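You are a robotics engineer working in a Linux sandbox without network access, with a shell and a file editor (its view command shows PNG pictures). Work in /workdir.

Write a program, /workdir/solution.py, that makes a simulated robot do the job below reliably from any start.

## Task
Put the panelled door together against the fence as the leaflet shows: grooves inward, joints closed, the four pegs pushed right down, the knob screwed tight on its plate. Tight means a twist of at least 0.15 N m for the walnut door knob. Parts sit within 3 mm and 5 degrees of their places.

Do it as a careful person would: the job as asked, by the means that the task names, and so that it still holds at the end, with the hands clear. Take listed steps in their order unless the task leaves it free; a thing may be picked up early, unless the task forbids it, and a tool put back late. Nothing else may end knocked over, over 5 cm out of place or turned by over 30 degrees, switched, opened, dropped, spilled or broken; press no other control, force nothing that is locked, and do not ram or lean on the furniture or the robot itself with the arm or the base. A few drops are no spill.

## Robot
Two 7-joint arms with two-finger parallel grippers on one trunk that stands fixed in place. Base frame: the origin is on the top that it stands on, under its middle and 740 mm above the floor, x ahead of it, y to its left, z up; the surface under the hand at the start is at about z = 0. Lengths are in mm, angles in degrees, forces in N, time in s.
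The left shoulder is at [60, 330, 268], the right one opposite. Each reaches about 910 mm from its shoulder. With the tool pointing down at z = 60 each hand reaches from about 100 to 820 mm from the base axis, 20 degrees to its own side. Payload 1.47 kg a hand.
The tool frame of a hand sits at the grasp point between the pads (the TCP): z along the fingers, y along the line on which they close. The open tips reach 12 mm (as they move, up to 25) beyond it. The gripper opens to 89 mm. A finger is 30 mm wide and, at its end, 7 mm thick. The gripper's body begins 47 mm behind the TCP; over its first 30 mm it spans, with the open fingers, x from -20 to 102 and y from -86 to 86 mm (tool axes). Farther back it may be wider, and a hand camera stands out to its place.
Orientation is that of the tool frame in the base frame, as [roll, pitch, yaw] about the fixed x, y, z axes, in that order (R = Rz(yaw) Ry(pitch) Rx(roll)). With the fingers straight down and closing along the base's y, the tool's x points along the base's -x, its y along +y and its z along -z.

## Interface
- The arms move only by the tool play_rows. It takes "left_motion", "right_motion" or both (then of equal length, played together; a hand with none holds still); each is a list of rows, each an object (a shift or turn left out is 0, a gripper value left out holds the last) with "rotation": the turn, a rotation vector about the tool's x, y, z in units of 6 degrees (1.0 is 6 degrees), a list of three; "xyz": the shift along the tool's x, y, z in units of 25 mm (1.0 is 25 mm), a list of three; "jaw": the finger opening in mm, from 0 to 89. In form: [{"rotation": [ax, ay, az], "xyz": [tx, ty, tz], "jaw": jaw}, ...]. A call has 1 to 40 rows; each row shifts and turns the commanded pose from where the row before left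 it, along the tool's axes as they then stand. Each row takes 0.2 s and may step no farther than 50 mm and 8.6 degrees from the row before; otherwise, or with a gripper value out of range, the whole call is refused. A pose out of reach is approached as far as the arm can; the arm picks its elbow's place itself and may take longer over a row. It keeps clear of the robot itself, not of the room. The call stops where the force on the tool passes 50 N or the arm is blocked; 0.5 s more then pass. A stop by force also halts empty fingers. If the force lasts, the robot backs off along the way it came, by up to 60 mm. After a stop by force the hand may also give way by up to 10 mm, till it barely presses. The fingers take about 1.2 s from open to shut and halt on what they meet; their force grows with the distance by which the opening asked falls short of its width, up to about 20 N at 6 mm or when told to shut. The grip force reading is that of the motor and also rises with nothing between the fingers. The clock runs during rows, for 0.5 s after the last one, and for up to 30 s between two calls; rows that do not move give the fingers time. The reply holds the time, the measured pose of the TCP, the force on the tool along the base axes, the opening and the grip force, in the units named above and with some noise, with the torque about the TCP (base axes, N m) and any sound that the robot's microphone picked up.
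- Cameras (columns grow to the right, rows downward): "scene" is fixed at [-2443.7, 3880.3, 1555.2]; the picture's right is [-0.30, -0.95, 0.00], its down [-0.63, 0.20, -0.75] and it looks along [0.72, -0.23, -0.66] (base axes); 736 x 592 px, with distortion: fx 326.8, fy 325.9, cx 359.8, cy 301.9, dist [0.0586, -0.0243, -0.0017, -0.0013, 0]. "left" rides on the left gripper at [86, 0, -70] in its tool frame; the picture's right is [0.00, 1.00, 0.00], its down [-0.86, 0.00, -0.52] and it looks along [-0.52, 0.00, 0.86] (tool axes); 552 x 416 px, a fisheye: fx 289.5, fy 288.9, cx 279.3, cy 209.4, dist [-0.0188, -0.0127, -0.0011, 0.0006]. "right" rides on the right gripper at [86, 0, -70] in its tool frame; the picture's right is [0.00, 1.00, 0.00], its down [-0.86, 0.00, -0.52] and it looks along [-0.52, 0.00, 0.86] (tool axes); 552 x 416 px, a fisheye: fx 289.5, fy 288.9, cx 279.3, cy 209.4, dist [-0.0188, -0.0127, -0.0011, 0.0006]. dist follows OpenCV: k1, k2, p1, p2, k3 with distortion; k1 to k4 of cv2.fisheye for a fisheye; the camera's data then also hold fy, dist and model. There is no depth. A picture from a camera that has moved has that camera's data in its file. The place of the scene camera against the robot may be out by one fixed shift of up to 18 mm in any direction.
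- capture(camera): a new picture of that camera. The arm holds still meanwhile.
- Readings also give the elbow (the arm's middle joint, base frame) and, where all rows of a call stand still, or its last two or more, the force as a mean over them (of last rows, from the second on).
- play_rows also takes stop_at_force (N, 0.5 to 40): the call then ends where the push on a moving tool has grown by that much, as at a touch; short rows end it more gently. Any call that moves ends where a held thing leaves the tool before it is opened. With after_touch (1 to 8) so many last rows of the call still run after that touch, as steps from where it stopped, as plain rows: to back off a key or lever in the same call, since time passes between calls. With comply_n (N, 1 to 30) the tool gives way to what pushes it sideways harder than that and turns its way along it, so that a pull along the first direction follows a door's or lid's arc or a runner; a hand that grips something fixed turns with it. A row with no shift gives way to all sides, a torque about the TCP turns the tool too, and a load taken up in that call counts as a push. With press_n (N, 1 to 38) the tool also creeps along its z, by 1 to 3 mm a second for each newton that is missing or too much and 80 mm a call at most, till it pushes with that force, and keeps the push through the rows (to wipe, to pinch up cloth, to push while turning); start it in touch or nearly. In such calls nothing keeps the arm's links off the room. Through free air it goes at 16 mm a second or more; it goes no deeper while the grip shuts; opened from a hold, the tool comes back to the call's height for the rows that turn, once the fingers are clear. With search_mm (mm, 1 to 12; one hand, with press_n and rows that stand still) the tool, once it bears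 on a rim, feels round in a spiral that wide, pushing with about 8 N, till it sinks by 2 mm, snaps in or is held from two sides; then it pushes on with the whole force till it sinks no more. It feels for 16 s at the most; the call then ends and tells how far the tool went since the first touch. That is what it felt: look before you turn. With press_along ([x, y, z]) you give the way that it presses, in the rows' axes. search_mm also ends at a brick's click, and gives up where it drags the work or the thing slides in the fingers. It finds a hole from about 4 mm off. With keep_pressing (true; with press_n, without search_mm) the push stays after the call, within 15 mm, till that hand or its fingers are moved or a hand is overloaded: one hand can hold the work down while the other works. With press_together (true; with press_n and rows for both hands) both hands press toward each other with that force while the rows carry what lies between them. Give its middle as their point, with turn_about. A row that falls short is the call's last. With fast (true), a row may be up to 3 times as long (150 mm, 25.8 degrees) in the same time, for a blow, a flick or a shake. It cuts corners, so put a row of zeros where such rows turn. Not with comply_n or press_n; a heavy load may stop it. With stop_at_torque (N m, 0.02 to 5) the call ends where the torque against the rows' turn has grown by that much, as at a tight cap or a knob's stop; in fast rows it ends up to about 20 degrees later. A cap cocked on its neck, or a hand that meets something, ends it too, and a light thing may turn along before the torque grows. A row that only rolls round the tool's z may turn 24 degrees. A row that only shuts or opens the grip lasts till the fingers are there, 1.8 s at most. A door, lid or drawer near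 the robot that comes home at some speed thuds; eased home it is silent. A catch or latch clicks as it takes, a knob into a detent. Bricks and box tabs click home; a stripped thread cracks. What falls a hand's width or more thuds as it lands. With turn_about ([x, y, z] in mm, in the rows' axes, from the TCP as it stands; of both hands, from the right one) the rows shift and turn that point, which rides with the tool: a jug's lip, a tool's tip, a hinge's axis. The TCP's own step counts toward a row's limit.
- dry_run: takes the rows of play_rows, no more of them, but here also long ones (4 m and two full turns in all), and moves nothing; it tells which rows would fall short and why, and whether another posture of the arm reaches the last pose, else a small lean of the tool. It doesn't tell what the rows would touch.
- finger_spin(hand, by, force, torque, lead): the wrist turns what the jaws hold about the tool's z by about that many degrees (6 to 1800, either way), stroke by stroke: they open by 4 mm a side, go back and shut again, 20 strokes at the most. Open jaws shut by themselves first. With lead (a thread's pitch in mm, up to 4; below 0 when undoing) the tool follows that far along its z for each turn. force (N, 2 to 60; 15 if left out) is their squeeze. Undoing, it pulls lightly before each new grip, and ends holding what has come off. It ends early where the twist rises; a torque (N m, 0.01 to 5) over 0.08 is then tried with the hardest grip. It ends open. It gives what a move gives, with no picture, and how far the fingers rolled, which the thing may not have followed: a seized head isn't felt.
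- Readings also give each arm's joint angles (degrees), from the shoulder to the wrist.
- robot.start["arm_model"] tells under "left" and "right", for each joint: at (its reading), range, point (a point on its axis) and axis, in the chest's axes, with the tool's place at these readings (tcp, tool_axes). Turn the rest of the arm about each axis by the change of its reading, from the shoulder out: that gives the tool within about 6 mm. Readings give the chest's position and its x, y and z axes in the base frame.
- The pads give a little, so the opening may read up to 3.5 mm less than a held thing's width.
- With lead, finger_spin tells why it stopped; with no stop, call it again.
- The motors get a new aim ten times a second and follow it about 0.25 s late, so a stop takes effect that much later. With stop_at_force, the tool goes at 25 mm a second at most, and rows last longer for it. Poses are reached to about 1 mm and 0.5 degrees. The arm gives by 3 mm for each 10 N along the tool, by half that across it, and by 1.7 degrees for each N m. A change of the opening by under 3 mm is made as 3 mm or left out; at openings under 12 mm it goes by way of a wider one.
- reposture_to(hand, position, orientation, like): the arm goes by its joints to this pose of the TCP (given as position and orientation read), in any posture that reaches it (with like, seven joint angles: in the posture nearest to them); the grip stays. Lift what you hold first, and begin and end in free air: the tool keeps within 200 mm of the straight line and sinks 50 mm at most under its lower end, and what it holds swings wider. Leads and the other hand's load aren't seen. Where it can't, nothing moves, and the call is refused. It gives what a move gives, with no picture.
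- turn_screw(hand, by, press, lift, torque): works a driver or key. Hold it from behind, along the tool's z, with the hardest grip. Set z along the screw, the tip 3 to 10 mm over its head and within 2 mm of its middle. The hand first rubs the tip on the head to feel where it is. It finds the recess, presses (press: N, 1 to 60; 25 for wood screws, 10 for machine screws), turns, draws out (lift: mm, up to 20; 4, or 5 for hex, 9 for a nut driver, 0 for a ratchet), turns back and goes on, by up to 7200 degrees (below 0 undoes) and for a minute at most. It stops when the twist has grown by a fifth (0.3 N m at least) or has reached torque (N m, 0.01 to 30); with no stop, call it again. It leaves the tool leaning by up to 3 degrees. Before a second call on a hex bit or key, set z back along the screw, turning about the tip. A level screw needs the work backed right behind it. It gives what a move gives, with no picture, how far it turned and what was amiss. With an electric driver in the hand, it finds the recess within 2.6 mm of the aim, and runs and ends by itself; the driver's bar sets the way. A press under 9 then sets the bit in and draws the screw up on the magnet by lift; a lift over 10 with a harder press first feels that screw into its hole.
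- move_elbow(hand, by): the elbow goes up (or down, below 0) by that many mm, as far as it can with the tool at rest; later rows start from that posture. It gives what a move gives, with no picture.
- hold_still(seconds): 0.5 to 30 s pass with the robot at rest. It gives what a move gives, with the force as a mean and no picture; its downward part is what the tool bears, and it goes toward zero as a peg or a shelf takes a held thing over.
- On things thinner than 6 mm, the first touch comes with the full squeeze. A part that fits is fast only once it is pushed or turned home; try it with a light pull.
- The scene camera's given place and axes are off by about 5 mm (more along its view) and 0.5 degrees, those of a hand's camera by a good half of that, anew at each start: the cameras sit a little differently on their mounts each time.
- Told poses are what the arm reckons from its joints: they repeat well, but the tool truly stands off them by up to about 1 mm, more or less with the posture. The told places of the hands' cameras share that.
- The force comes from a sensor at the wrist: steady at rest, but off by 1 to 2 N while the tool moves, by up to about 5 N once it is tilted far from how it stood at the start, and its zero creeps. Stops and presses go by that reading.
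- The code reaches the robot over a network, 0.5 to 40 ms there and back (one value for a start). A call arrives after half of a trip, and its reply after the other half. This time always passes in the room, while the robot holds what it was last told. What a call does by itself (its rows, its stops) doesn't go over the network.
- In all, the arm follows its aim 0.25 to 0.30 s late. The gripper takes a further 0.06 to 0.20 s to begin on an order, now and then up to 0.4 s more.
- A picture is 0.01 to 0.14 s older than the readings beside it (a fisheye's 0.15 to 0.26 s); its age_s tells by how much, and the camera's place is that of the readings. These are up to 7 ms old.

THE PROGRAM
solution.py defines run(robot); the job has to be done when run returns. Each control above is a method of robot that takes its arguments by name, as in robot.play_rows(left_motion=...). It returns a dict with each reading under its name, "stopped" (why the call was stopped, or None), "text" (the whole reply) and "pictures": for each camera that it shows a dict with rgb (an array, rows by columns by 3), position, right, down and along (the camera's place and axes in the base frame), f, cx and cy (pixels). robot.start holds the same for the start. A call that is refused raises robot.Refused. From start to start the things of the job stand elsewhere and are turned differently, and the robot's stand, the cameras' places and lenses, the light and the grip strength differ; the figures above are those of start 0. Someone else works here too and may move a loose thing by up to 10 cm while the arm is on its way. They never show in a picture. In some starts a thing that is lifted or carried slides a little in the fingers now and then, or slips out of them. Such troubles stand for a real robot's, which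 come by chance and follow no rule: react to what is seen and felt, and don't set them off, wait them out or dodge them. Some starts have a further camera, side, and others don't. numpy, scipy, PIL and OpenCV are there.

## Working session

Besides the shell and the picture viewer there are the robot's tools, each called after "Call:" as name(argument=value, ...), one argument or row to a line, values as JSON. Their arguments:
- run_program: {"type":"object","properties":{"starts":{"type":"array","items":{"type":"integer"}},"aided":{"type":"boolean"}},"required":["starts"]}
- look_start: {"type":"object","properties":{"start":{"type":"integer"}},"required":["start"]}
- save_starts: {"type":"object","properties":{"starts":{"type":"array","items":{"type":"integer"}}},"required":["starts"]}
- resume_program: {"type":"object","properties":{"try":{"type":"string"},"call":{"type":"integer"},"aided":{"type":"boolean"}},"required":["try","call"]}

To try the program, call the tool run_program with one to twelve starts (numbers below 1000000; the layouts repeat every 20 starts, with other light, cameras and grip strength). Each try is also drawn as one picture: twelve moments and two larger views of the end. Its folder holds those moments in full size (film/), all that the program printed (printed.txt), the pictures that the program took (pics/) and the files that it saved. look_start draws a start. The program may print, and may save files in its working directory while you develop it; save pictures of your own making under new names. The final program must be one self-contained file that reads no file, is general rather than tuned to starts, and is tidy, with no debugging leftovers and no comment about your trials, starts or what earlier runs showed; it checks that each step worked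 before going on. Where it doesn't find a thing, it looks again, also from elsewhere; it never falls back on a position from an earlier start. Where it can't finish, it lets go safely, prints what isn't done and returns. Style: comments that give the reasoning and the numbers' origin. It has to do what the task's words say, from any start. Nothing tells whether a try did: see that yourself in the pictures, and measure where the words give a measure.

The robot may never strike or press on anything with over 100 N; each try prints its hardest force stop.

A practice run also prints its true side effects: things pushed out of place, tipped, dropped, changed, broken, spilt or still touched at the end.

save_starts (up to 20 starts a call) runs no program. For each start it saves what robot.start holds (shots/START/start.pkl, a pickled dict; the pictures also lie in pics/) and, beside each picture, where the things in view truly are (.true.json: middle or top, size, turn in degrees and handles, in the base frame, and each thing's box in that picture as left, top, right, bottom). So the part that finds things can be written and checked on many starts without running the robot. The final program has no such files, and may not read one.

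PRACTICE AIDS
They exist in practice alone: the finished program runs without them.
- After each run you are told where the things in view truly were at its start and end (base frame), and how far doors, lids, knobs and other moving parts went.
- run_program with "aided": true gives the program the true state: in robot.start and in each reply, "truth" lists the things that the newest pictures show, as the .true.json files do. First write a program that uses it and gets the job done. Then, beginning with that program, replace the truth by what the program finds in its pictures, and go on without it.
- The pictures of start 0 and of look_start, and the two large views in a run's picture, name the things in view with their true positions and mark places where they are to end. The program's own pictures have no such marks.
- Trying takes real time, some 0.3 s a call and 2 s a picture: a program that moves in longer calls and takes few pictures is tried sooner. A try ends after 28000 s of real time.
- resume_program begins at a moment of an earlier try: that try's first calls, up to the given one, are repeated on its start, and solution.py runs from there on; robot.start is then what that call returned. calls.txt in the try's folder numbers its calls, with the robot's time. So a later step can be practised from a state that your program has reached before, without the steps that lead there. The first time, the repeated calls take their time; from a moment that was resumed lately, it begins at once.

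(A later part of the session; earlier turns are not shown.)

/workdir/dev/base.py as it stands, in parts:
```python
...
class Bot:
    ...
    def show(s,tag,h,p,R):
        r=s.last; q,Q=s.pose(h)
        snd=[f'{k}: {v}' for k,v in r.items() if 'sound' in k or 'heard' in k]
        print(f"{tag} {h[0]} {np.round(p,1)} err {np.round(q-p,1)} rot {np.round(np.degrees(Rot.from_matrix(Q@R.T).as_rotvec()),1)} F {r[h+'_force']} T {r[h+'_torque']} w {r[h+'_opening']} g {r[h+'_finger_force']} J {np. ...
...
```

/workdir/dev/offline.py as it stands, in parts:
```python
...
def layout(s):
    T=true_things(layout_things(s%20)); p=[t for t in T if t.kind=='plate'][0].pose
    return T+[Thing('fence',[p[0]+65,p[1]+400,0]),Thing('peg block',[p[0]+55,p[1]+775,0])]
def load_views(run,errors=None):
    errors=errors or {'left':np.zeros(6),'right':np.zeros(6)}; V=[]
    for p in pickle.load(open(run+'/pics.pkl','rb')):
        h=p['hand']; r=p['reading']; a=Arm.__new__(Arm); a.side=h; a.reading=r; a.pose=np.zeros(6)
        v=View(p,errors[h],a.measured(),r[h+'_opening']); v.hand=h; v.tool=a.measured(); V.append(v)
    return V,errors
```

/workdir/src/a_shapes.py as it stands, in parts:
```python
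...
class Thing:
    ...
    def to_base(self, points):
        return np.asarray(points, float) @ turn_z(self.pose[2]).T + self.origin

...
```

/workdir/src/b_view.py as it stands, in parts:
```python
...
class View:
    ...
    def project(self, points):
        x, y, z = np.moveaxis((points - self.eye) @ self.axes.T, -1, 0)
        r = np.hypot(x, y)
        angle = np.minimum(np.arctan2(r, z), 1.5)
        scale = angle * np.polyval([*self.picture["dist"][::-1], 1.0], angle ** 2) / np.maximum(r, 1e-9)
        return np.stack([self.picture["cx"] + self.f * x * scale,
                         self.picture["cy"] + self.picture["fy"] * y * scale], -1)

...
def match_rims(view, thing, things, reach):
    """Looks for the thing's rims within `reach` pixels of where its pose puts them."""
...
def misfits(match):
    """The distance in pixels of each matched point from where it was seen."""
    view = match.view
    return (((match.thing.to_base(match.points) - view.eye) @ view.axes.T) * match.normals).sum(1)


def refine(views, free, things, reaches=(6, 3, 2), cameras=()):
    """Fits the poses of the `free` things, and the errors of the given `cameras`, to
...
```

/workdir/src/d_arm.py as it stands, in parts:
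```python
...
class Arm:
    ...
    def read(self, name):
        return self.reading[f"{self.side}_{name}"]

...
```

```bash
            arms = sorted(self.arms, key=lambda arm: arm is not self.working)
            for arm, pose in itertools.islice(self.reachable(poses, OPEN, arms), 1):
                self.travel(arm, pose, OPEN)
                view = self.measure(arm, rail)
                face = rail.to_base(lattice([0], [18 * side], [0]) + lattice(np.arange(-45, 46, 2), [0], [15, 10, 3]))
                red = view.colours(face)[:, 0].reshape(-1, 3)
                seen = np.isfinite(red).all(1) & (cast(self.things, view.eye, face[2::3] - view.eye)[0] > 0.98)
                if seen.sum() > 8:
                    upper, middle, lower = np.median(red[seen], axis=0)
                    darkness[side] = 1 - 2 * middle / (upper + lower)
            print("groove", darkness)
            if abs(darkness.get(side, 0.1) - 0.1) > 0.07:
                break
        if not darkness:
            raise Retry("cannot see the end rail's sides")
        if darkness.get(1, 0.1) < darkness.get(-1, 0.1):
            rail.pose[2] += 180

    def inspect(self, number, part):
        """Measures the part and the hinge stile in one picture from above the joint."""
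        middle = relative(self.fence, part.pose)
        poses = [hand_pose(compose(self.fence, [min(middle[0] + 25, -70), y, 180]), 95)
                 for y in (middle[1], middle[1] + 40)]
        for arm, pose in itertools.islice(self.reachable(poses, 60), 1):
            self.travel(arm, pose, 60)
            self.measure(arm, part, [thing for thing in self.built if thing is not part])
            print(number, part.kind, self.misplacement(number, part), 'stile', relative(self.fence, (self.built or [part])[0].pose))
            return self.misplacement(number, part)
        raise Retry("no hand can look at the joint")

    def slide(self, number, part, steps, hold=None, behind=0.0):
        """Grips the part where it lies and slides it along the table through the steps
        (dx, dy, force), given from its place. It is taken `behind` mm back from its middle."""
        hold = hold or HOLDS[part.kind]
        offset = -behind * round(math.cos(math.radians(part.pose[2] - self.fence[2])))
        goal = part.at(self.place(number, *steps[-1][:2]) + [0, 0, 180 * round(
            wrap(part.pose[2] - self.place(number)[2]) / 180)])
        for grip in (Grip(arm, offset, turn) for arm in self.arms for turn in (0, 180)):
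            poses = [grip_pose(each, grip, hold) for each in (part, goal)]
            if all(grip.arm.reaches(pose) and self.clear_of_tall(hold.width + CLEARANCE, pose) for pose in poses):
                break
        else:
            raise Retry(f"no hand can slide the {part.kind}")
        grip = self.seize(part, grip, hold)
        for dx, dy, force in steps:
            goal.pose[:2] = self.place(number, dx, dy)[:2]
            if self.follow(grip.arm, [raised(grip_pose(goal, grip, hold), -0.4)], step=2, touch=force, rest=1):
                break
        part.z = 0.0
        self.release(grip.arm, 6)

    def push_part(self, part, heading, back, distance, force, spread, aside=0.0):
        """Pushes on the side that is `back` mm from the part's middle, along the fence's axes."""
        contact = compose([*part.pose[:2], self.fence[2] + heading], [-back, aside, 0])
        self.push(contact, distance, force, spread)

    def fit(self, number):
        kind = PLACES[number][0]
        part = self.choose(kind)
        self.clear_site(part)
        if kind == "end rail":
            self.find_groove(part)
        # Where it is laid down: short of its joint, with room for a finger beside it.
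        dx, dy = {0: (-16, 0), 1: (-34, 0), 7: (-34, -18), 8: (-36, 0)}.get(number, (-14, -18))
        turns = (0,) if "stile" in kind or kind == "end rail" else (0, 180)
        self.bring(part, [part.at(self.place(number, dx, dy) + [0, 0, turn]) for turn in turns])
        off = self.inspect(number, part)
        if number == 0:
            self.push_part(part, 0, 18, 1 - off[0], 12, 50)
        elif number == 1:
            self.slide(number, part, [(-29, 0, 10), (1.5, 0, 25)])
        elif number == 7:
            self.slide(number, part, [(-29, -8, 10), (-29, 0, 10), (1.5, 0, 25)], Hold(24, 3, ()), 78)
        elif number == 8:
            self.slide(number, part, [(-29, 0, 10), (-17, 0, 25)])
            off = self.inspect(number, part)
            self.push_part(part, 0, 18, 3 - off[0], 30, 70)
        else:
            self.slide(number, part, [(0, dy, 10)])
            off = self.inspect(number, part)
            self.push_part(part, 90, HOLDS[kind].width / 2, -off[1], 10, 50)
        self.inspect(number, part)
        self.loose.remove(part)
        self.built.append(part)


E
cat > dev/harness.py <<'E'
def dev_state(job,name):
    d={k:v for k,v in job.__dict__.items() if k not in('robot','arms','right','left','working','held')}
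    pk=lambda t:(t.kind,t.pose,t.z)
    d['fixed']={k:pk(t) for k,t in job.fixed.items()}; d['built']=[pk(t) for t in job.built]; d['loose']=[pk(t) for t in job.loose]
    d['arms']=[{k:v for k,v in a.__dict__.items() if k not in('robot','reading')} for a in job.arms]; d['working']=job.working and job.working.side
    pickle.dump(d,open(f'state_{name}.pkl','wb')); job.robot.log('=== state',name,'after call',job.robot.n)
def dev_load(cls,spy,blob_):
    import zlib,base64
    d=pickle.loads(zlib.decompress(base64.b64decode(blob_))); job=cls.__new__(cls); job.robot=spy; arms=[]
    for a in d.pop('arms'):
        arm=Arm.__new__(Arm); arm.__dict__.update(a); arm.robot=spy; arm.reading=spy.start; arms.append(arm)
    job.__dict__.update(d); job.arms=job.right,job.left=tuple(arms); job.held=None
    job.working={'right':arms[0],'left':arms[1],None:None}[d['working']]
    job.fixed={k:Thing(*t) for k,t in d['fixed'].items()}; job.built=[Thing(*t) for t in d['built']]; job.loose=[Thing(*t) for t in d['loose']]
    if 'right_position' not in spy.start:
        r=spy.play_rows(right_motion=[{}])
        for a in arms: a.reading=r
    return job
def dev_trace(cls,spy,names):
    for n in names:
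        def wrapit(f,n=n):
            def g(self,*a,**k):
                show=lambda x:(f'{x.kind}{x.pose.round(1)}' if isinstance(x,Thing) else x.side if isinstance(x,Arm) else f'G({x.arm.side},{x.offset:.1f},{x.turn})' if isinstance(x,Grip) else '..' if isinstance(x,(list,View)) else str(x))
                spy.log('>',n,*map(show,a))
                r=f(self,*a,**k)
                if n=='measure': spy.log('<',show(a[1]))
                return r
            return g
        if hasattr(cls,n): setattr(cls,n,wrapit(getattr(cls,n)))
E
cat > dev/mk.py <<'E'
# usage: mk.py [dev_main.py [state.pkl]]
import sys,glob,zlib,base64
s=''.join(open(f).read() for f in sorted(glob.glob('/workdir/src/*.py')))
if len(sys.argv)>1:
    st=base64.b64encode(zlib.compress(open(sys.argv[2],'rb').read())).decode() if len(sys.argv)>2 else ''
    s+='\n'+open('/workdir/dev/log.py').read()+open('/workdir/dev/harness.py').read()+f'STATE={st!r}\n'+open(sys.argv[1]).read()
open('/workdir/solution.py','w').write(s.rstrip('\n')+'\n')
compile(s,'solution.py','exec')
E
cat > dev/m1.py <<'E'
def run(robot):
    import traceback
    spy=Spy(robot); t0=time.time()
    dev_trace(Door,spy,['fit','bring','take','lay','seize','drag','measure','slide','push','survey','find_groove'])
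    job=dev_load(Door,spy,STATE) if STATE else Door(spy)
    try:
        if not STATE:
            for arm in job.arms: arm.move(raised(arm.pose,OVERVIEW_Z-arm.pose[2]))
            job.park(job.left)
            job.calibrate(job.survey()); dev_state(job,0)
        while len(job.built)<9:
            for attempt in range(3):
                try: job.fit(len(job.built)); break
                except Retry as e:
                    print('RETRY',spy.n,e); spy.log('RETRY',e)
                    if 'not where' not in str(e): raise
                    job.survey()
            else: break
            dev_state(job,len(job.built))
    except Exception: print(traceback.format_exc()[-700:])
    spy.save(); print('real',time.time()-t0)
E
python3 dev/mk.py dev/m1.py && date
```

```text
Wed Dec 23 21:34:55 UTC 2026
```

Call:
run_program(
  starts=[0],
  aided=true,
)

```text
start 0: the program ran to its end; ended at 172 s after 90 calls; force stops 0; side effects: none; picture: runs/008_start0/film.png
truly, at the start (base frame, mm): hinge stile middle [349.0, 282.0, 9.0], turned -10.0 degrees; knob stile middle [137.0, 156.0, 14.0], turned -160.0 degrees; end rail middle [183.0, 472.0, 9.0], turned -140.0 degrees; narrow rail middle [490.0, -368.0, 9.0], turned 108.0 degrees; end rail middle [575.0, 480.0, 9.0], turned 53.0 degrees; narrow rail middle [376.0, 63.0, 9.0], turned 4.0 degrees; maple panel middle [184.0, -112.0, 9.0], turned 27.0 degrees; maple panel middle [192.0, -272.0, 9.0], turned -144.0 degrees; maple panel middle [341.0, -458.0, 9.0], turned -18.0 degrees; walnut peg middle [408.0, 437.0, 23.0], turned -90.0 degrees; walnut peg middle [452.0, 437.0, 23.0], turned -90.0 degrees; walnut peg middle [408.0, 393.0, 23.0], turned -90.0 degrees; walnut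 peg middle [452.0, 393.0, 23.0], turned -90.0 degrees; brass knob plate middle [375.0, -360.0, 12.0], turned -90.0 degrees; walnut door knob middle [288.0, -202.0, 14.0], turned -89.0 degrees; door leaflet middle [583.0, 0.0, 133.0], turned -90.0 degrees
truly, at the end (base frame, mm): hinge stile middle [405.0, 40.0, 9.0], turned 90.0 degrees; knob stile middle [139.0, 129.0, 14.0], turned 90.0 degrees; end rail middle [183.0, 472.0, 9.0], turned -140.0 degrees; narrow rail middle [490.0, -368.0, 9.0], turned 108.0 degrees; end rail middle [575.0, 480.0, 9.0], turned 53.0 degrees; narrow rail middle [379.0, -171.0, 9.0], turned 0.0 degrees; maple panel middle [139.0, -112.0, 9.0], turned 90.0 degrees; maple panel middle [192.0, -272.0, 9.0], turned -144.0 degrees; maple panel middle [341.0, -458.0, 9.0], turned -18.0 degrees; walnut peg middle [408.0, 437.0, 23.0], turned -90.0 degrees; walnut peg middle [452.0, 437.0, 23.0], turned -90.0 degrees; walnut peg middle [408.0, 393.0, 23.0], turned -90.0 degrees; walnut peg middle [452.0, 393.0, 23.0], turned -90.0 degrees; brass knob plate middle [375.0, -360.0, 12.0], turned -90.0 degrees; walnut door knob middle [288.0, -202.0, 14.0], turned -89.0 degrees; enamel mug middle [615.0, -460.0, 40.0], turned -50.0 degrees
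RETRY 83 the hinge stile is not where it was
:
  File "solution.py", line 1275, in run
    job.survey()
    ~~~~~~~~~~^^
  File "solution.py", line 1253, in g
    r=f(self,*a,**k)
  File "solution.py", line 756, in survey
    views += self.overview(np.array(shift))
             ~~~~~~~~~~~~~^^^^^^^^^^^^^^^^^
  File "solution.py", line 779, in overview
    views += [view_from(arm, compose(self.fence, shift + flat)) for flat in OVERVIEW[arm.side]]
              ~~~~~~~~~^^^^^^^^^^^^^^^^^^^^^^^^^^^^^^^^^^^^^^^^
  File "solution.py", line 770, in view_from
    self.fly(arm, pose)
    ~~~~~~~~^^^^^^^^^^^
  File "solution.py", line 684, in fly
    raise Retry("the arm was stopped in the air")
<run_path>.Retry: the arm was stopped in the air

real 220.30846738815308
```

```bash
cd /workdir && ls runs src dev && sed -e 's/ T\[[^]]*\]//' runs/008_start0/log.txt | cut -c1-230 | tail -92
```

```text
dev:
base.py
cam.py
e1.py
e2.py
e3.py
e4.py
e5.py
fit0.py
harness.py
kin.py
log.py
m1.py
mk.py
offline.py

runs:
002_start2
003_start0
004_start0
005_start0
006_start0
007_start0
007_start17
007_start3
007_start6
008_start0

src:
a_shapes.py
b_view.py
c_table.py
d_arm.py
e_bench.py
f_handling.py
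g_door.py
> bring knob stile[137.5 156.6 199.9] .. site[440.6  40.2  -0. ]
> take knob stile[137.5 156.6 199.9] G(right,0.0,180)
#34 play r  t92.1 p[135.6, 155.7, 75.3] o[-180.0, 0.1, -160.2] F[0.4, -0.1, 0.0] w46.4 g0.0 J[46, 20, 35, 122, -17, 41, -105] e[134, -205, 528]  
> measure right knob stile[137.5 156.6 199.9]
#35 capture right -> pic 13
< knob stile[137.  155.9 199.8]
> seize knob stile[137.  155.9 199.8] G(right,0.0,180)
#36 play r  t93.3 p[135.1, 154.3, 75.3] o[-180.0, 0.2, -160.2] F[0.8, -0.3, -0.1] w46.4 g0.1 J[46, 20, 35, 122, -17, 41, -105] e[135, -205, 528]  
#37 play r  t94.1 p[135.0, 154.7, 49.1] o[-180.0, 0.1, -160.2] F[0.0, -0.3, -0.1] w46.4 g0.1 J[48, 23, 33, 123, -21, 38, -103] e[143, -193, 519]  
#38 play r {'stop_at_force': 8.0} t95.6 p[135.4, 154.3, 27.7] o[-180.0, 0.1, -160.2] F[0.2, 0.0, -0.1] w46.4 g0.2 J[49, 26, 31, 123, -23, 36, -101] e[149, -181, 510]  
#39 play r  t97.5 p[135.4, 154.4, 27.9] o[-180.0, 0.1, -160.2] F[0.6, 0.4, -0.3] w36.0 g19.4 J[49, 26, 31, 123, -23, 36, -101] e[149, -181, 510]  
#40 play r  t98.5 p[135.5, 153.8, 60.0] o[-180.0, 0.1, -160.2] F[0.3, -0.1, -1.3] w36.0 g20.0 J[47, 22, 34, 123, -20, 39, -104] e[141, -199, 523]  
> lay knob stile[138.9 156.5 199.8] G(right,2.0,180) knob stile[140.6 130.2  90. ]
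#41 play r  t102.3 p[138.7, 130.7, 60.4] o[180.0, 0.0, 90.1] F[0.4, 0.0, -1.1] w36.0 g19.4 J[61, 15, 19, 128, -8, 36, -3] e[106, -210, 535]  
#42 play r {'stop_at_force': 10.0} t104.2 p[138.5, 130.9, 28.1] o[180.0, 0.1, 90.2] F[0.5, 0.2, 0.1] w36.0 g19.9 J[64, 20, 15, 128, -10, 32, -2] e[112, -190, 524]  
#43 play r  t105.4 p[138.8, 130.8, 27.9] o[180.0, 0.1, 90.2] F[0.3, 0.2, -0.2] w47.6 g0.1 J[64, 20, 15, 128, -10, 32, -2] e[112, -190, 524]  
#44 play r  t106.7 p[138.8, 130.6, 74.3] o[180.0, 0.1, 90.2] F[0.4, -0.1, -0.2] w47.6 g0.0 J[62, 13, 17, 128, -6, 38, -4] e[99, -217, 540]  
> measure right knob stile[140.6 130.2  90. ]
#45 capture right -> pic 14
< knob stile[138.6 127.4  90.1]
> bring narrow rail[375.7  63.1   4.3] .. site[440.6  40.2  -0. ]
> take narrow rail[375.7  63.1   4.3] G(right,0.0,180)
#46 play r  t110.6 p[374.4, 62.1, 75.6] o[180.0, 0.0, 4.4] F[0.5, -0.1, -0.3] w35.6 g0.1 J[52, 18, -1, 120, 0, 41, 46] e[147, -217, 529]  
> measure right narrow rail[375.7  63.1   4.3]
#47 capture right -> pic 15
< narrow rail[375.3  62.9   4.2]
> seize narrow rail[375.3  62.9   4.2] G(right,0.0,180)
#48 play r  t111.9 p[374.3, 62.1, 75.6] o[180.0, 0.1, 4.4] F[0.3, -0.3, -0.1] w35.6 g0.1 J[52, 18, -1, 120, 0, 41, 46] e[147, -217, 529]  
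#49 play r  t112.6 p[373.6, 61.9, 49.7] o[180.0, 0.1, 4.4] F[0.6, 0.0, -0.1] w35.6 g0.0 J[52, 21, -1, 120, 0, 37, 46] e[155, -207, 521]  
#50 play r {'stop_at_force': 8.0} t114.2 p[373.7, 62.0, 28.6] o[180.0, 0.1, 4.4] F[0.6, -0.1, -0.1] w35.6 g0.1 J[52, 24, 0, 121, 0, 34, 46] e[164, -196, 513]  
#51 play r  t115.3 p[373.7, 62.1, 28.8] o[180.0, 0.1, 4.4] F[0.7, 0.1, 0.1] w25.6 g19.8 J[52, 24, 0, 121, 0, 34, 46] e[163, -198, 514]  
#52 play r  t116.3 p[373.6, 61.8, 61.0] o[180.0, 0.1, 4.4] F[0.6, 0.1, -0.4] w26.0 g20.1 J[52, 20, 0, 120, 0, 39, 46] e[152, -212, 525]  
> lay narrow rail[376.9  63.    4.2] G(right,-1.6,180) narrow rail[ 380.5 -169.8   -0. ]
#53 play r  t118.5 p[377.6, -170.7, 60.8] o[179.9, -0.1, 0.0] F[0.3, 0.1, -0.6] w25.6 g19.8 J[36, -2, -10, 152, -1, 30, 27] e[94, -314, 563]  
#54 play r {'stop_at_force': 10.0} t120.4 p[377.9, -170.7, 29.0] o[179.9, 0.0, 0.0] F[0.6, 0.4, 0.2] w26.0 g20.4 J[36, 3, -9, 152, 1, 24, 25] e[121, -296, 557]  
#55 play r  t121.6 p[377.6, -170.8, 28.9] o[179.9, 0.0, 0.0] F[0.3, 0.0, -0.1] w38.0 g0.1 J[36, 3, -9, 152, 1, 23, 25] e[121, -296, 557]  
#56 play r  t122.9 p[377.2, -170.8, 75.3] o[179.9, -0.1, 0.0] F[0.5, 0.2, -0.2] w38.0 g0.1 J[36, -5, -9, 151, -1, 33, 28] e[83, -323, 564]  
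> measure right narrow rail[ 380.5 -169.8   -0. ]
#57 capture right -> pic 16
< narrow rail[ 378.9 -171.2   -0.2]
> bring panel[ 184.1 -111.7   26.7] .. site[440.6  40.2  -0. ]
> take panel[ 184.1 -111.7   26.7] G(right,0.0,180)
#58 play r  t125.5 p[182.2, -113.3, 72.8] o[-179.9, 0.0, 26.6] F[0.7, 0.0, -0.1] w64.8 g0.0 J[58, -28, 2, 172, 2, 36, 32] e[11, -407, 551]  
> measure right panel[ 184.1 -111.7   26.7]
#59 capture right -> pic 17
< panel[ 184.  -112.1   26.6]
> seize panel[ 184.  -112.1   26.6] G(right,0.0,180)
#60 play r  t126.7 p[182.4, -113.2, 72.9] o[-179.9, 0.1, 26.6] F[0.6, 0.0, -0.1] w64.8 g0.2 J[58, -27, 2, 172, 2, 36, 32] e[10, -405, 550]  
#61 play r  t127.5 p[182.4, -113.9, 40.3] o[-180.0, 0.2, 26.6] F[0.5, 0.0, 0.0] w64.8 g0.0 J[58, -18, 2, 173, 2, 25, 32] e[34, -367, 561]  
#62 play r {'stop_at_force': 8.0} t128.6 p[182.6, -113.5, 25.5] o[-180.0, 0.1, 26.6] F[0.2, -0.2, -0.3] w64.8 g0.0 J[58, -14, 3, 173, 2, 20, 32] e[46, -346, 565]  
#63 play r  t130.3 p[182.6, -113.6, 25.6] o[-179.9, 0.1, 26.6] F[0.2, -0.2, 0.0] w54.8 g20.0 J[58, -14, 3, 173, 2, 20, 32] e[46, -346, 565]  
#64 play r  t131.3 p[182.2, -113.6, 57.3] o[-179.9, 0.1, 26.6] F[0.3, -0.1, -1.2] w54.8 g20.0 J[58, -23, 3, 172, 2, 31, 32] e[19, -388, 556]  
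> lay panel[ 185.7 -111.2   26.6] G(right,-1.9,180) panel[ 140.6 -109.8   90. ]
#65 play r  t133.9 p[139.7, -112.8, 57.3] o[179.9, 0.0, 89.7] F[0.5, -0.3, -1.1] w54.8 g19.6 J[74, -28, -6, 176, -5, 32, -16] e[39, -424, 550]  
#66 play r {'stop_at_force': 10.0} t135.8 p[139.5, -113.1, 25.8] o[179.9, 0.0, 89.7] F[0.4, 0.1, 0.1] w54.8 g20.2 J[74, -18, -6, 176, -5, 21, -16] e[54, -374, 561]  
#67 play r  t137.0 p[139.5, -113.1, 25.8] o[179.9, 0.0, 90.2] F[0.4, 0.0, 0.0] w66.0 g0.0 J[74, -18, -6, 176, -5, 21, -16] e[54, -374, 561]  
#68 play r  t138.3 p[139.2, -113.1, 70.8] o[179.9, 0.0, 90.2] F[0.2, 0.4, -0.4] w66.0 g0.0 J[74, -32, -5, 175, -5, 37, -16] e[34, -442, 542]  
> measure right panel[ 140.6 -109.8   90. ]
#69 capture right -> pic 18
< panel[ 139.2 -111.    89.8]
> bring hinge stile[349.7 282.3 349.9] ..
> take hinge stile[349.7 282.3 349.9] G(right,0.0,180)
#70 play r  t142.2 p[349.2, 280.7, 75.0] o[-179.9, 0.1, -10.2] F[0.3, -0.2, -0.4] w46.0 g0.1 J[71, 51, -11, 66, 10, 62, 69] e[152, -85, 411]  
> measure right hinge stile[349.7 282.3 349.9]
#71 capture right -> pic 19
< hinge stile[349.3 281.7 349.6]
> seize hinge stile[349.3 281.7 349.6] G(right,0.0,180)
#72 play r  t143.4 p[349.1, 280.7, 75.0] o[-179.9, 0.1, -10.2] F[0.3, -0.3, -0.3] w46.0 g0.1 J[71, 51, -11, 66, 10, 62, 69] e[152, -85, 411]  
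#73 play r  t144.3 p[348.5, 280.2, 49.2] o[180.0, 0.2, -10.2] F[0.6, -0.2, -0.4] w46.0 g0.0 J[71, 53, -11, 67, 10, 60, 69] e[153, -81, 401]  
#74 play r {'stop_at_force': 8.0} t145.9 p[348.5, 280.1, 27.7] o[180.0, 0.2, -10.2] F[0.6, -0.1, 0.0] w46.0 g0.0 J[71, 55, -10, 68, 10, 57, 69] e[155, -76, 392]  
#75 play r  t147.6 p[348.9, 280.7, 28.6] o[-179.9, 0.1, -10.2] F[0.8, 0.3, 0.5] w36.0 g20.0 J[71, 55, -10, 67, 10, 57, 69] e[155, -76, 392]  
#76 play r  t148.5 p[348.1, 280.4, 60.3] o[180.0, 0.2, -10.2] F[0.7, -0.1, -0.8] w36.0 g19.8 J[71, 52, -11, 67, 10, 61, 70] e[152, -83, 405]  
> lay hinge stile[349.4 281.7 -10.4] G(right,-0.2,180) hinge stile[406.6  40.2  90. ]
#77 play r  t151.9 p[405.4, 38.5, 60.3] o[180.0, 0.1, 89.7] F[0.4, 0.0, -1.1] w36.0 g20.4 J[43, 20, 3, 120, -1, 39, -41] e[168, -221, 522]  
#78 play r {'stop_at_force': 10.0} t153.9 p[405.4, 38.8, 28.6] o[180.0, 0.1, 89.7] F[0.1, 0.2, 1.4] w36.0 g19.8 J[43, 24, 3, 120, -2, 35, -41] e[181, -210, 512]  
#79 play r  t155.4 p[404.6, 39.1, 28.2] o[-179.9, 0.1, 89.7] F[-1.4, 0.4, 0.2] w46.8 g0.1 J[43, 24, 3, 120, -2, 35, -41] e[181, -210, 512]  
#80 play r  t156.8 p[405.6, 38.4, 74.4] o[180.0, 0.1, 89.7] F[0.5, 0.2, -0.3] w47.2 g0.1 J[43, 19, 3, 119, -2, 41, -41] e[164, -227, 528]  
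> measure right hinge stile[406.6  40.2  90. ]
#81 capture right -> pic 20
< hinge stile[405.   39.5  89.6]
#82 play r  t160.5 p[369.7, 38.0, 96.5] o[-179.9, 0.0, 0.0] F[0.3, -0.2, -0.2] w60.4 g0.0 J[59, 12, -9, 124, 3, 42, 47] e[125, -235, 542]  
> measure right hinge stile[405.   39.5  89.6] ..
#83 capture right -> pic 21
RETRY the hinge stile is not where it was
> survey
#84 play r  t164.0 p[330.4, -204.4, 321.0] o[180.0, 0.0, 25.1] F[0.3, -0.1, -0.3] w60.4 g0.0 J[47, -37, -15, 133, -9, 83, 10] e[-24, -440, 531]  
#85 play r  t165.3 p[330.4, -204.4, 320.9] o[180.0, 0.0, 25.1] F[0.4, -0.1, -0.2] w88.8 g0.1 J[47, -37, -15, 133, -9, 83, 10] e[-23, -440, 531]  
#86 play r  t166.9 p[398.4, -171.3, 321.0] o[179.7, -0.1, -0.1] F[0.3, 0.1, 0.1] w88.8 g0.0 J[42, -21, -14, 122, -5, 78, 30] e[26, -379, 560]  
#87 capture right -> pic 22
#88 play r  t169.0 p[388.8, -401.2, 321.6] o[-179.9, 0.1, 10.1] F[0.6, 0.2, -0.3] w88.8 g0.1 J[34, -35, -34, 126, -19, 84, -2] e[-35, -430, 531]  
#89 capture right -> pic 23
#90 play r  t172.4 p[401.5, -402.5, 319.8] o[-179.8, 0.4, 69.6] F[0.3, 0.4, -0.2] w88.8 g0.0 J[47, -38, -42, 124, -25, 86, -56] e[-16, -463, 523] stopped in row 9 (right hand): the arm was blocked (forearm on something outside); t
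```

```bash
cd /workdir && sed -e 's/ T\[[^]]*\]//' -e 's/ F\[[^]]*\]//' runs/008_start0/log.txt | grep -v capture | cut -c1-150 | head -24; cat > dev/show.py <<'E'
# show.py run state pic... : draws matches of the state's things on pictures
exec(open('/workdir/dev/offline.py').read())
def state(run,name):
    d=pickle.load(open(f'{run}/state_{name}.pkl','rb'))
    E={a['side']:a['camera_error'] for a in d['arms']}
    return d,E,{k:Thing(*t) for k,t in d['fixed'].items()},[Thing(*t) for t in d['built']],[Thing(*t) for t in d['loose']]
def overlay(v,free,things,sc=2,reach=3):
    im=cv2.resize(v.picture['rgb'],None,fx=sc,fy=sc,interpolation=cv2.INTER_CUBIC)
    for t in free:
        m=match_rims(v,t,things,reach)
        for p,r in zip(v.project(t.to_base(m.points)),misfits(m)):
            cv2.circle(im,tuple(np.round((p+.5)*sc-.5).astype(int).tolist()),1,(0,255,0) if abs(r)<1.2 else (255,0,0),-1)
    return im
def save(ims,cols=2,scale=1,name='a'):
    ims=list(ims)
    while len(ims)%cols: ims.append(ims[0]*0)
    im=np.vstack([np.hstack(ims[i:i+cols]) for i in range(0,len(ims),cols)])
    cv2.imwrite(f'/workdir/v/{name}.png',cv2.resize(im,None,fx=scale,fy=scale,interpolation=cv2.INTER_AREA)[...,::-1])
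E
cat > /tmp/a.py <<'E'
exec(open('/workdir/dev/show.py').read())
run='runs/008_start0'; d,E,F,B,L=state(run,0); V,_=load_views(run,E); print(E)
t=Thing('hinge stile',[405,39.5,89.6]); T=[*F.values(),t]
print(refine([V[21]],[t],T,(7,3,2)),t.pose); m=match_rims(V[21],t,T,2); print(m.sought.sum(),len(m.sought),m.endwise.sum(),len(m.endwise))
save([overlay(V[21],[t],T)],1)
E
python3 /tmp/a.py
```

```text
#1 play r  t1.0 p[488.4, -108.0, 319.8] o[-180.0, 0.0, 180.0] w88.8 g0.0 J[14, 0, 12, 101, 0, 78, -152] e[109, -304, 559]  
#2 play l  t1.9 p[454.5, 368.6, 320.5] o[-180.0, 0.1, -180.0] w88.8 g0.0 J[-60, -24, 44, 117, 17, 80, 158] e[49, 236, 550]  
#3 play l  t6.9 p[349.6, 407.3, 430.5] o[-180.0, -0.3, 15.1] w88.8 g0.1 J[-23, -30, 5, 111, 2, 98, -3] e[-34, 284, 547]  
> survey
#4 play r  t12.2 p[399.9, -170.7, 319.5] o[-180.0, -0.2, 0.1] w88.8 g0.0 J[1, -21, 20, 122, 7, 78, 18] e[-3, -312, 558]  
#6 play r  t14.8 p[389.9, -398.8, 320.6] o[-179.9, 0.0, 10.0] w88.8 g0.0 J[-6, -27, -4, 127, -2, 79, -19] e[-30, -324, 551]  
#8 play r  t18.0 p[409.9, -398.2, 319.9] o[-179.8, 0.0, 100.2] w88.8 g0.1 J[11, -25, -18, 124, -7, 79, -103] e[-14, -362, 553]  
#10 play r  t21.4 p[389.3, 42.3, 320.0] o[179.7, -0.1, -0.1] w88.8 g0.0 J[18, 4, 31, 97, -2, 79, 50] e[114, -282, 556]  
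#12 play r  t24.4 p[319.2, -98.4, 319.9] o[-179.7, 0.0, -80.0] w88.8 g0.2 J[6, -29, 27, 126, 13, 80, 108] e[-47, -319, 544]  
#14 play r  t27.0 p[349.7, -408.8, 430.7] o[-180.0, 0.0, -14.9] w88.8 g0.0 J[12, -32, -17, 111, -9, 100, 11] e[-49, -370, 541]  
#15 play l  t28.8 p[389.6, 332.1, 320.0] o[-180.0, 0.0, -0.1] w88.8 g0.1 J[-17, -30, 13, 129, 6, 80, -7] e[-35, 287, 547]  
#17 play l  t32.6 p[419.7, 382.1, 320.1] o[179.8, -0.1, -110.0] w88.8 g0.1 J[2, -22, -8, 123, -3, 78, -114] e[-4, 340, 558]  
#19 play l  t53.1 p[394.8, 416.1, 130.8] o[-180.0, 0.1, 124.4] w88.8 g0.0 J[-28, -16, 14, 150, 5, 45, 105] e[37, 304, 564]  
#21 play l  t57.0 p[394.5, 416.2, 130.2] o[-179.8, 0.1, 14.4] w88.8 g0.1 J[-13, -15, 0, 150, 0, 45, 0] e[33, 324, 564]  
#23 play l  t60.8 p[394.5, 416.6, 130.2] o[179.9, 0.1, -95.8] w88.8 g0.1 J[1, -16, -16, 150, -6, 45, -105] e[28, 345, 564]  
#25 play l  t64.9 p[330.7, 203.3, 320.1] o[-179.8, -0.2, -25.2] w88.8 g0.1 J[3, -37, 15, 133, 9, 82, -10] e[-78, 325, 532]  
#26 play l  t67.1 p[349.6, 408.2, 430.3] o[-179.8, 0.1, 14.9] w88.8 g0.0 J[-13, -30, 0, 111, 0, 99, 0] e[-39, 307, 547]  
#27 play r  t69.2 p[331.0, -203.5, 320.6] o[-179.8, 0.0, 25.2] w88.8 g0.0 J[31, -35, -4, 133, -2, 82, 2] e[-47, -399, 537]  
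#28 play r  t74.8 p[328.9, 38.8, 130.0] o[-179.9, 0.0, 163.8] w88.8 g0.0 J[54, 5, 0, 128, 0, 46, -109] e[106, -267, 555]  
#30 play r  t78.7 p[329.1, 39.4, 130.5] o[-179.8, 0.1, 53.8] w88.8 g0.1 J[56, 5, -2, 128, 0, 47, 0] e[105, -266, 555]  
#32 play r  t82.6 p[329.6, 39.0, 130.2] o[179.9, 0.0, -56.1] w88.8 g0.1 J[59, 5, -5, 128, 0, 46, 109] e[105, -265, 555]  
=== state 0 after call 33
> fit 0
> bring knob stile[137.5 156.6 199.9] .. site[440.6  40.2  -0. ]
{'right': array([ 2.91, -1.99, -0.44,  0.05,  0.15, -0.08]), 'left': array([ 0.02, -0.  , -6.09,  0.08, -0.22,  0.47])}
[np.float64(0.574468085106383)] [404.95  38.58  89.65]
47 299 31 283
```

View /workdir/v/a.png

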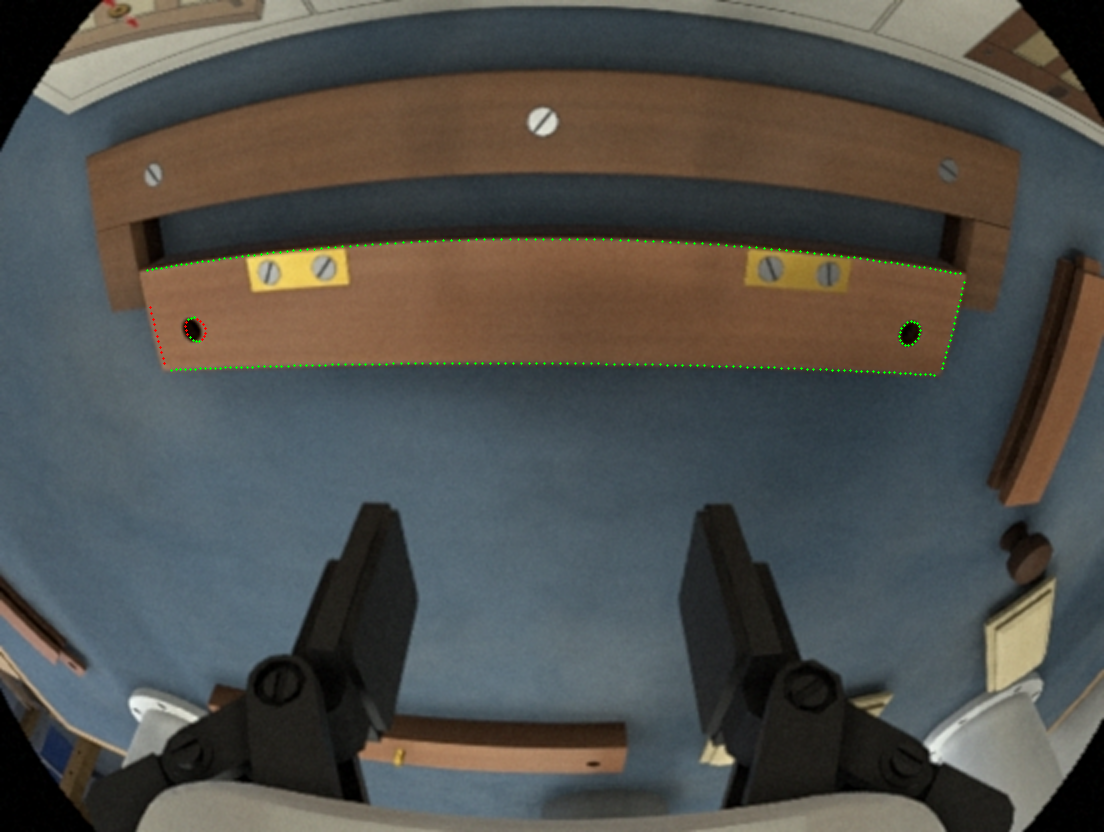

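```bash
cd /workdir && cat > /tmp/a.py <<'E'
exec(open('/workdir/dev/show.py').read())
for s in (0,3,6,17):
    V,E=load_views(f'runs/007_start{s}'); T=[t for t in layout(s) if t.kind!='plate']
    F=[k for k in T if k.kind not in('peg','leaflet')]
    V=V[:11]+V[-5:]; R=[v for v in V if v.hand=='right']
    refine(V,F,T,(6,4,3,2),cameras=list(E.values()))
    for fs in (0.994,0.997,1,1.003,1.006):
        for v in R:
            v.picture.setdefault('f0',(v.picture['f'],v.picture['fy'])); v.f=v.picture['f0'][0]*fs; v.picture['fy']=v.picture['f0'][1]*fs
        refine(R,F,T,(3,2,2),cameras=[E['right']])
        r=[np.concatenate([misfits(match_rims(v,t,T,2)) for t in F]) for v in R]
        print(s,fs,E['right'],'%.3f'%np.minimum(abs(np.concatenate(r)),1).mean(),np.array([np.minimum(abs(x),1).mean() for x in r]))
E
python3 /tmp/a.py
```

```text
0 0.994 [ 2.38 -1.77  2.39  0.    0.01 -0.02] 0.302 [0.28 0.27 0.32 0.28 0.29 0.3  0.37 0.34 0.43]
0 0.997 [ 2.67 -1.77  1.24  0.    0.07 -0.02] 0.263 [0.23 0.27 0.33 0.23 0.26 0.24 0.34 0.24 0.41]
0 1 [ 2.93 -1.77  0.12  0.    0.12 -0.03] 0.242 [0.2  0.29 0.35 0.2  0.22 0.2  0.34 0.19 0.41]
0 1.003 [ 3.21 -1.77 -0.98  0.01  0.17 -0.03] 0.245 [0.21 0.36 0.35 0.19 0.2  0.19 0.35 0.17 0.41]
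0 1.006 [ 3.48 -1.77 -2.01  0.01  0.23 -0.04] 0.269 [0.27 0.44 0.29 0.21 0.2  0.21 0.37 0.19 0.41]
3 0.994 [ 1.78  1.9   3.32 -0.09 -0.04 -0.27] 0.259 [0.23 0.26 0.25 0.29 0.25 0.23 0.27 0.22 0.3 ]
3 0.997 [ 1.94  2.02  2.26 -0.11 -0.   -0.26] 0.223 [0.2  0.23 0.22 0.22 0.24 0.19 0.26 0.18 0.27]
3 1 [ 2.02  2.17  1.22 -0.14  0.01 -0.26] 0.210 [0.18 0.25 0.21 0.18 0.23 0.18 0.26 0.16 0.24]
3 1.003 [ 2.07  2.35  0.19 -0.17  0.02 -0.25] 0.225 [0.2  0.3  0.2  0.19 0.22 0.19 0.26 0.19 0.23]
3 1.006 [ 2.16  2.52 -0.81 -0.2   0.03 -0.24] 0.263 [0.27 0.36 0.2  0.24 0.23 0.24 0.28 0.24 0.25]
6 0.994 [-1.94 -3.36  6.13  0.27 -0.02 -0.22] 0.265 [0.22 0.27 0.32 0.28 0.21 0.36 0.33 0.22 0.29]
6 0.997 [-1.85 -3.24  4.92  0.25  0.   -0.22] 0.227 [0.2  0.23 0.32 0.22 0.19 0.28 0.29 0.17 0.27]
6 1 [-1.77 -3.08  3.7   0.22  0.02 -0.22] 0.208 [0.2  0.21 0.31 0.18 0.18 0.22 0.27 0.15 0.26]
6 1.003 [-1.7  -2.88  2.5   0.19  0.03 -0.22] 0.220 [0.23 0.24 0.31 0.18 0.18 0.21 0.24 0.18 0.28]
6 1.006 [-1.66 -2.64  1.35  0.15  0.03 -0.2 ] 0.263 [0.28 0.31 0.33 0.23 0.2  0.26 0.25 0.26 0.31]
17 0.994 [ 2.83 -0.88  0.6  -0.13 -0.3   0.24] 0.294 [0.3  0.28 0.32 0.31 0.21 0.24 0.36 0.29 0.42]
17 0.997 [ 3.01 -0.8  -0.46 -0.15 -0.27  0.25] 0.252 [0.25 0.22 0.29 0.25 0.2  0.19 0.33 0.26 0.38]
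17 1 [ 3.14 -0.67 -1.56 -0.17 -0.24  0.26] 0.236 [0.21 0.23 0.27 0.23 0.2  0.18 0.31 0.27 0.35]
17 1.003 [ 3.22 -0.53 -2.63 -0.2  -0.23  0.27] 0.255 [0.21 0.31 0.27 0.25 0.2  0.2  0.3  0.32 0.33]
17 1.006 [ 3.28 -0.39 -3.65 -0.22 -0.22  0.28] 0.292 [0.26 0.41 0.25 0.29 0.2  0.23 0.31 0.37 0.32]
```

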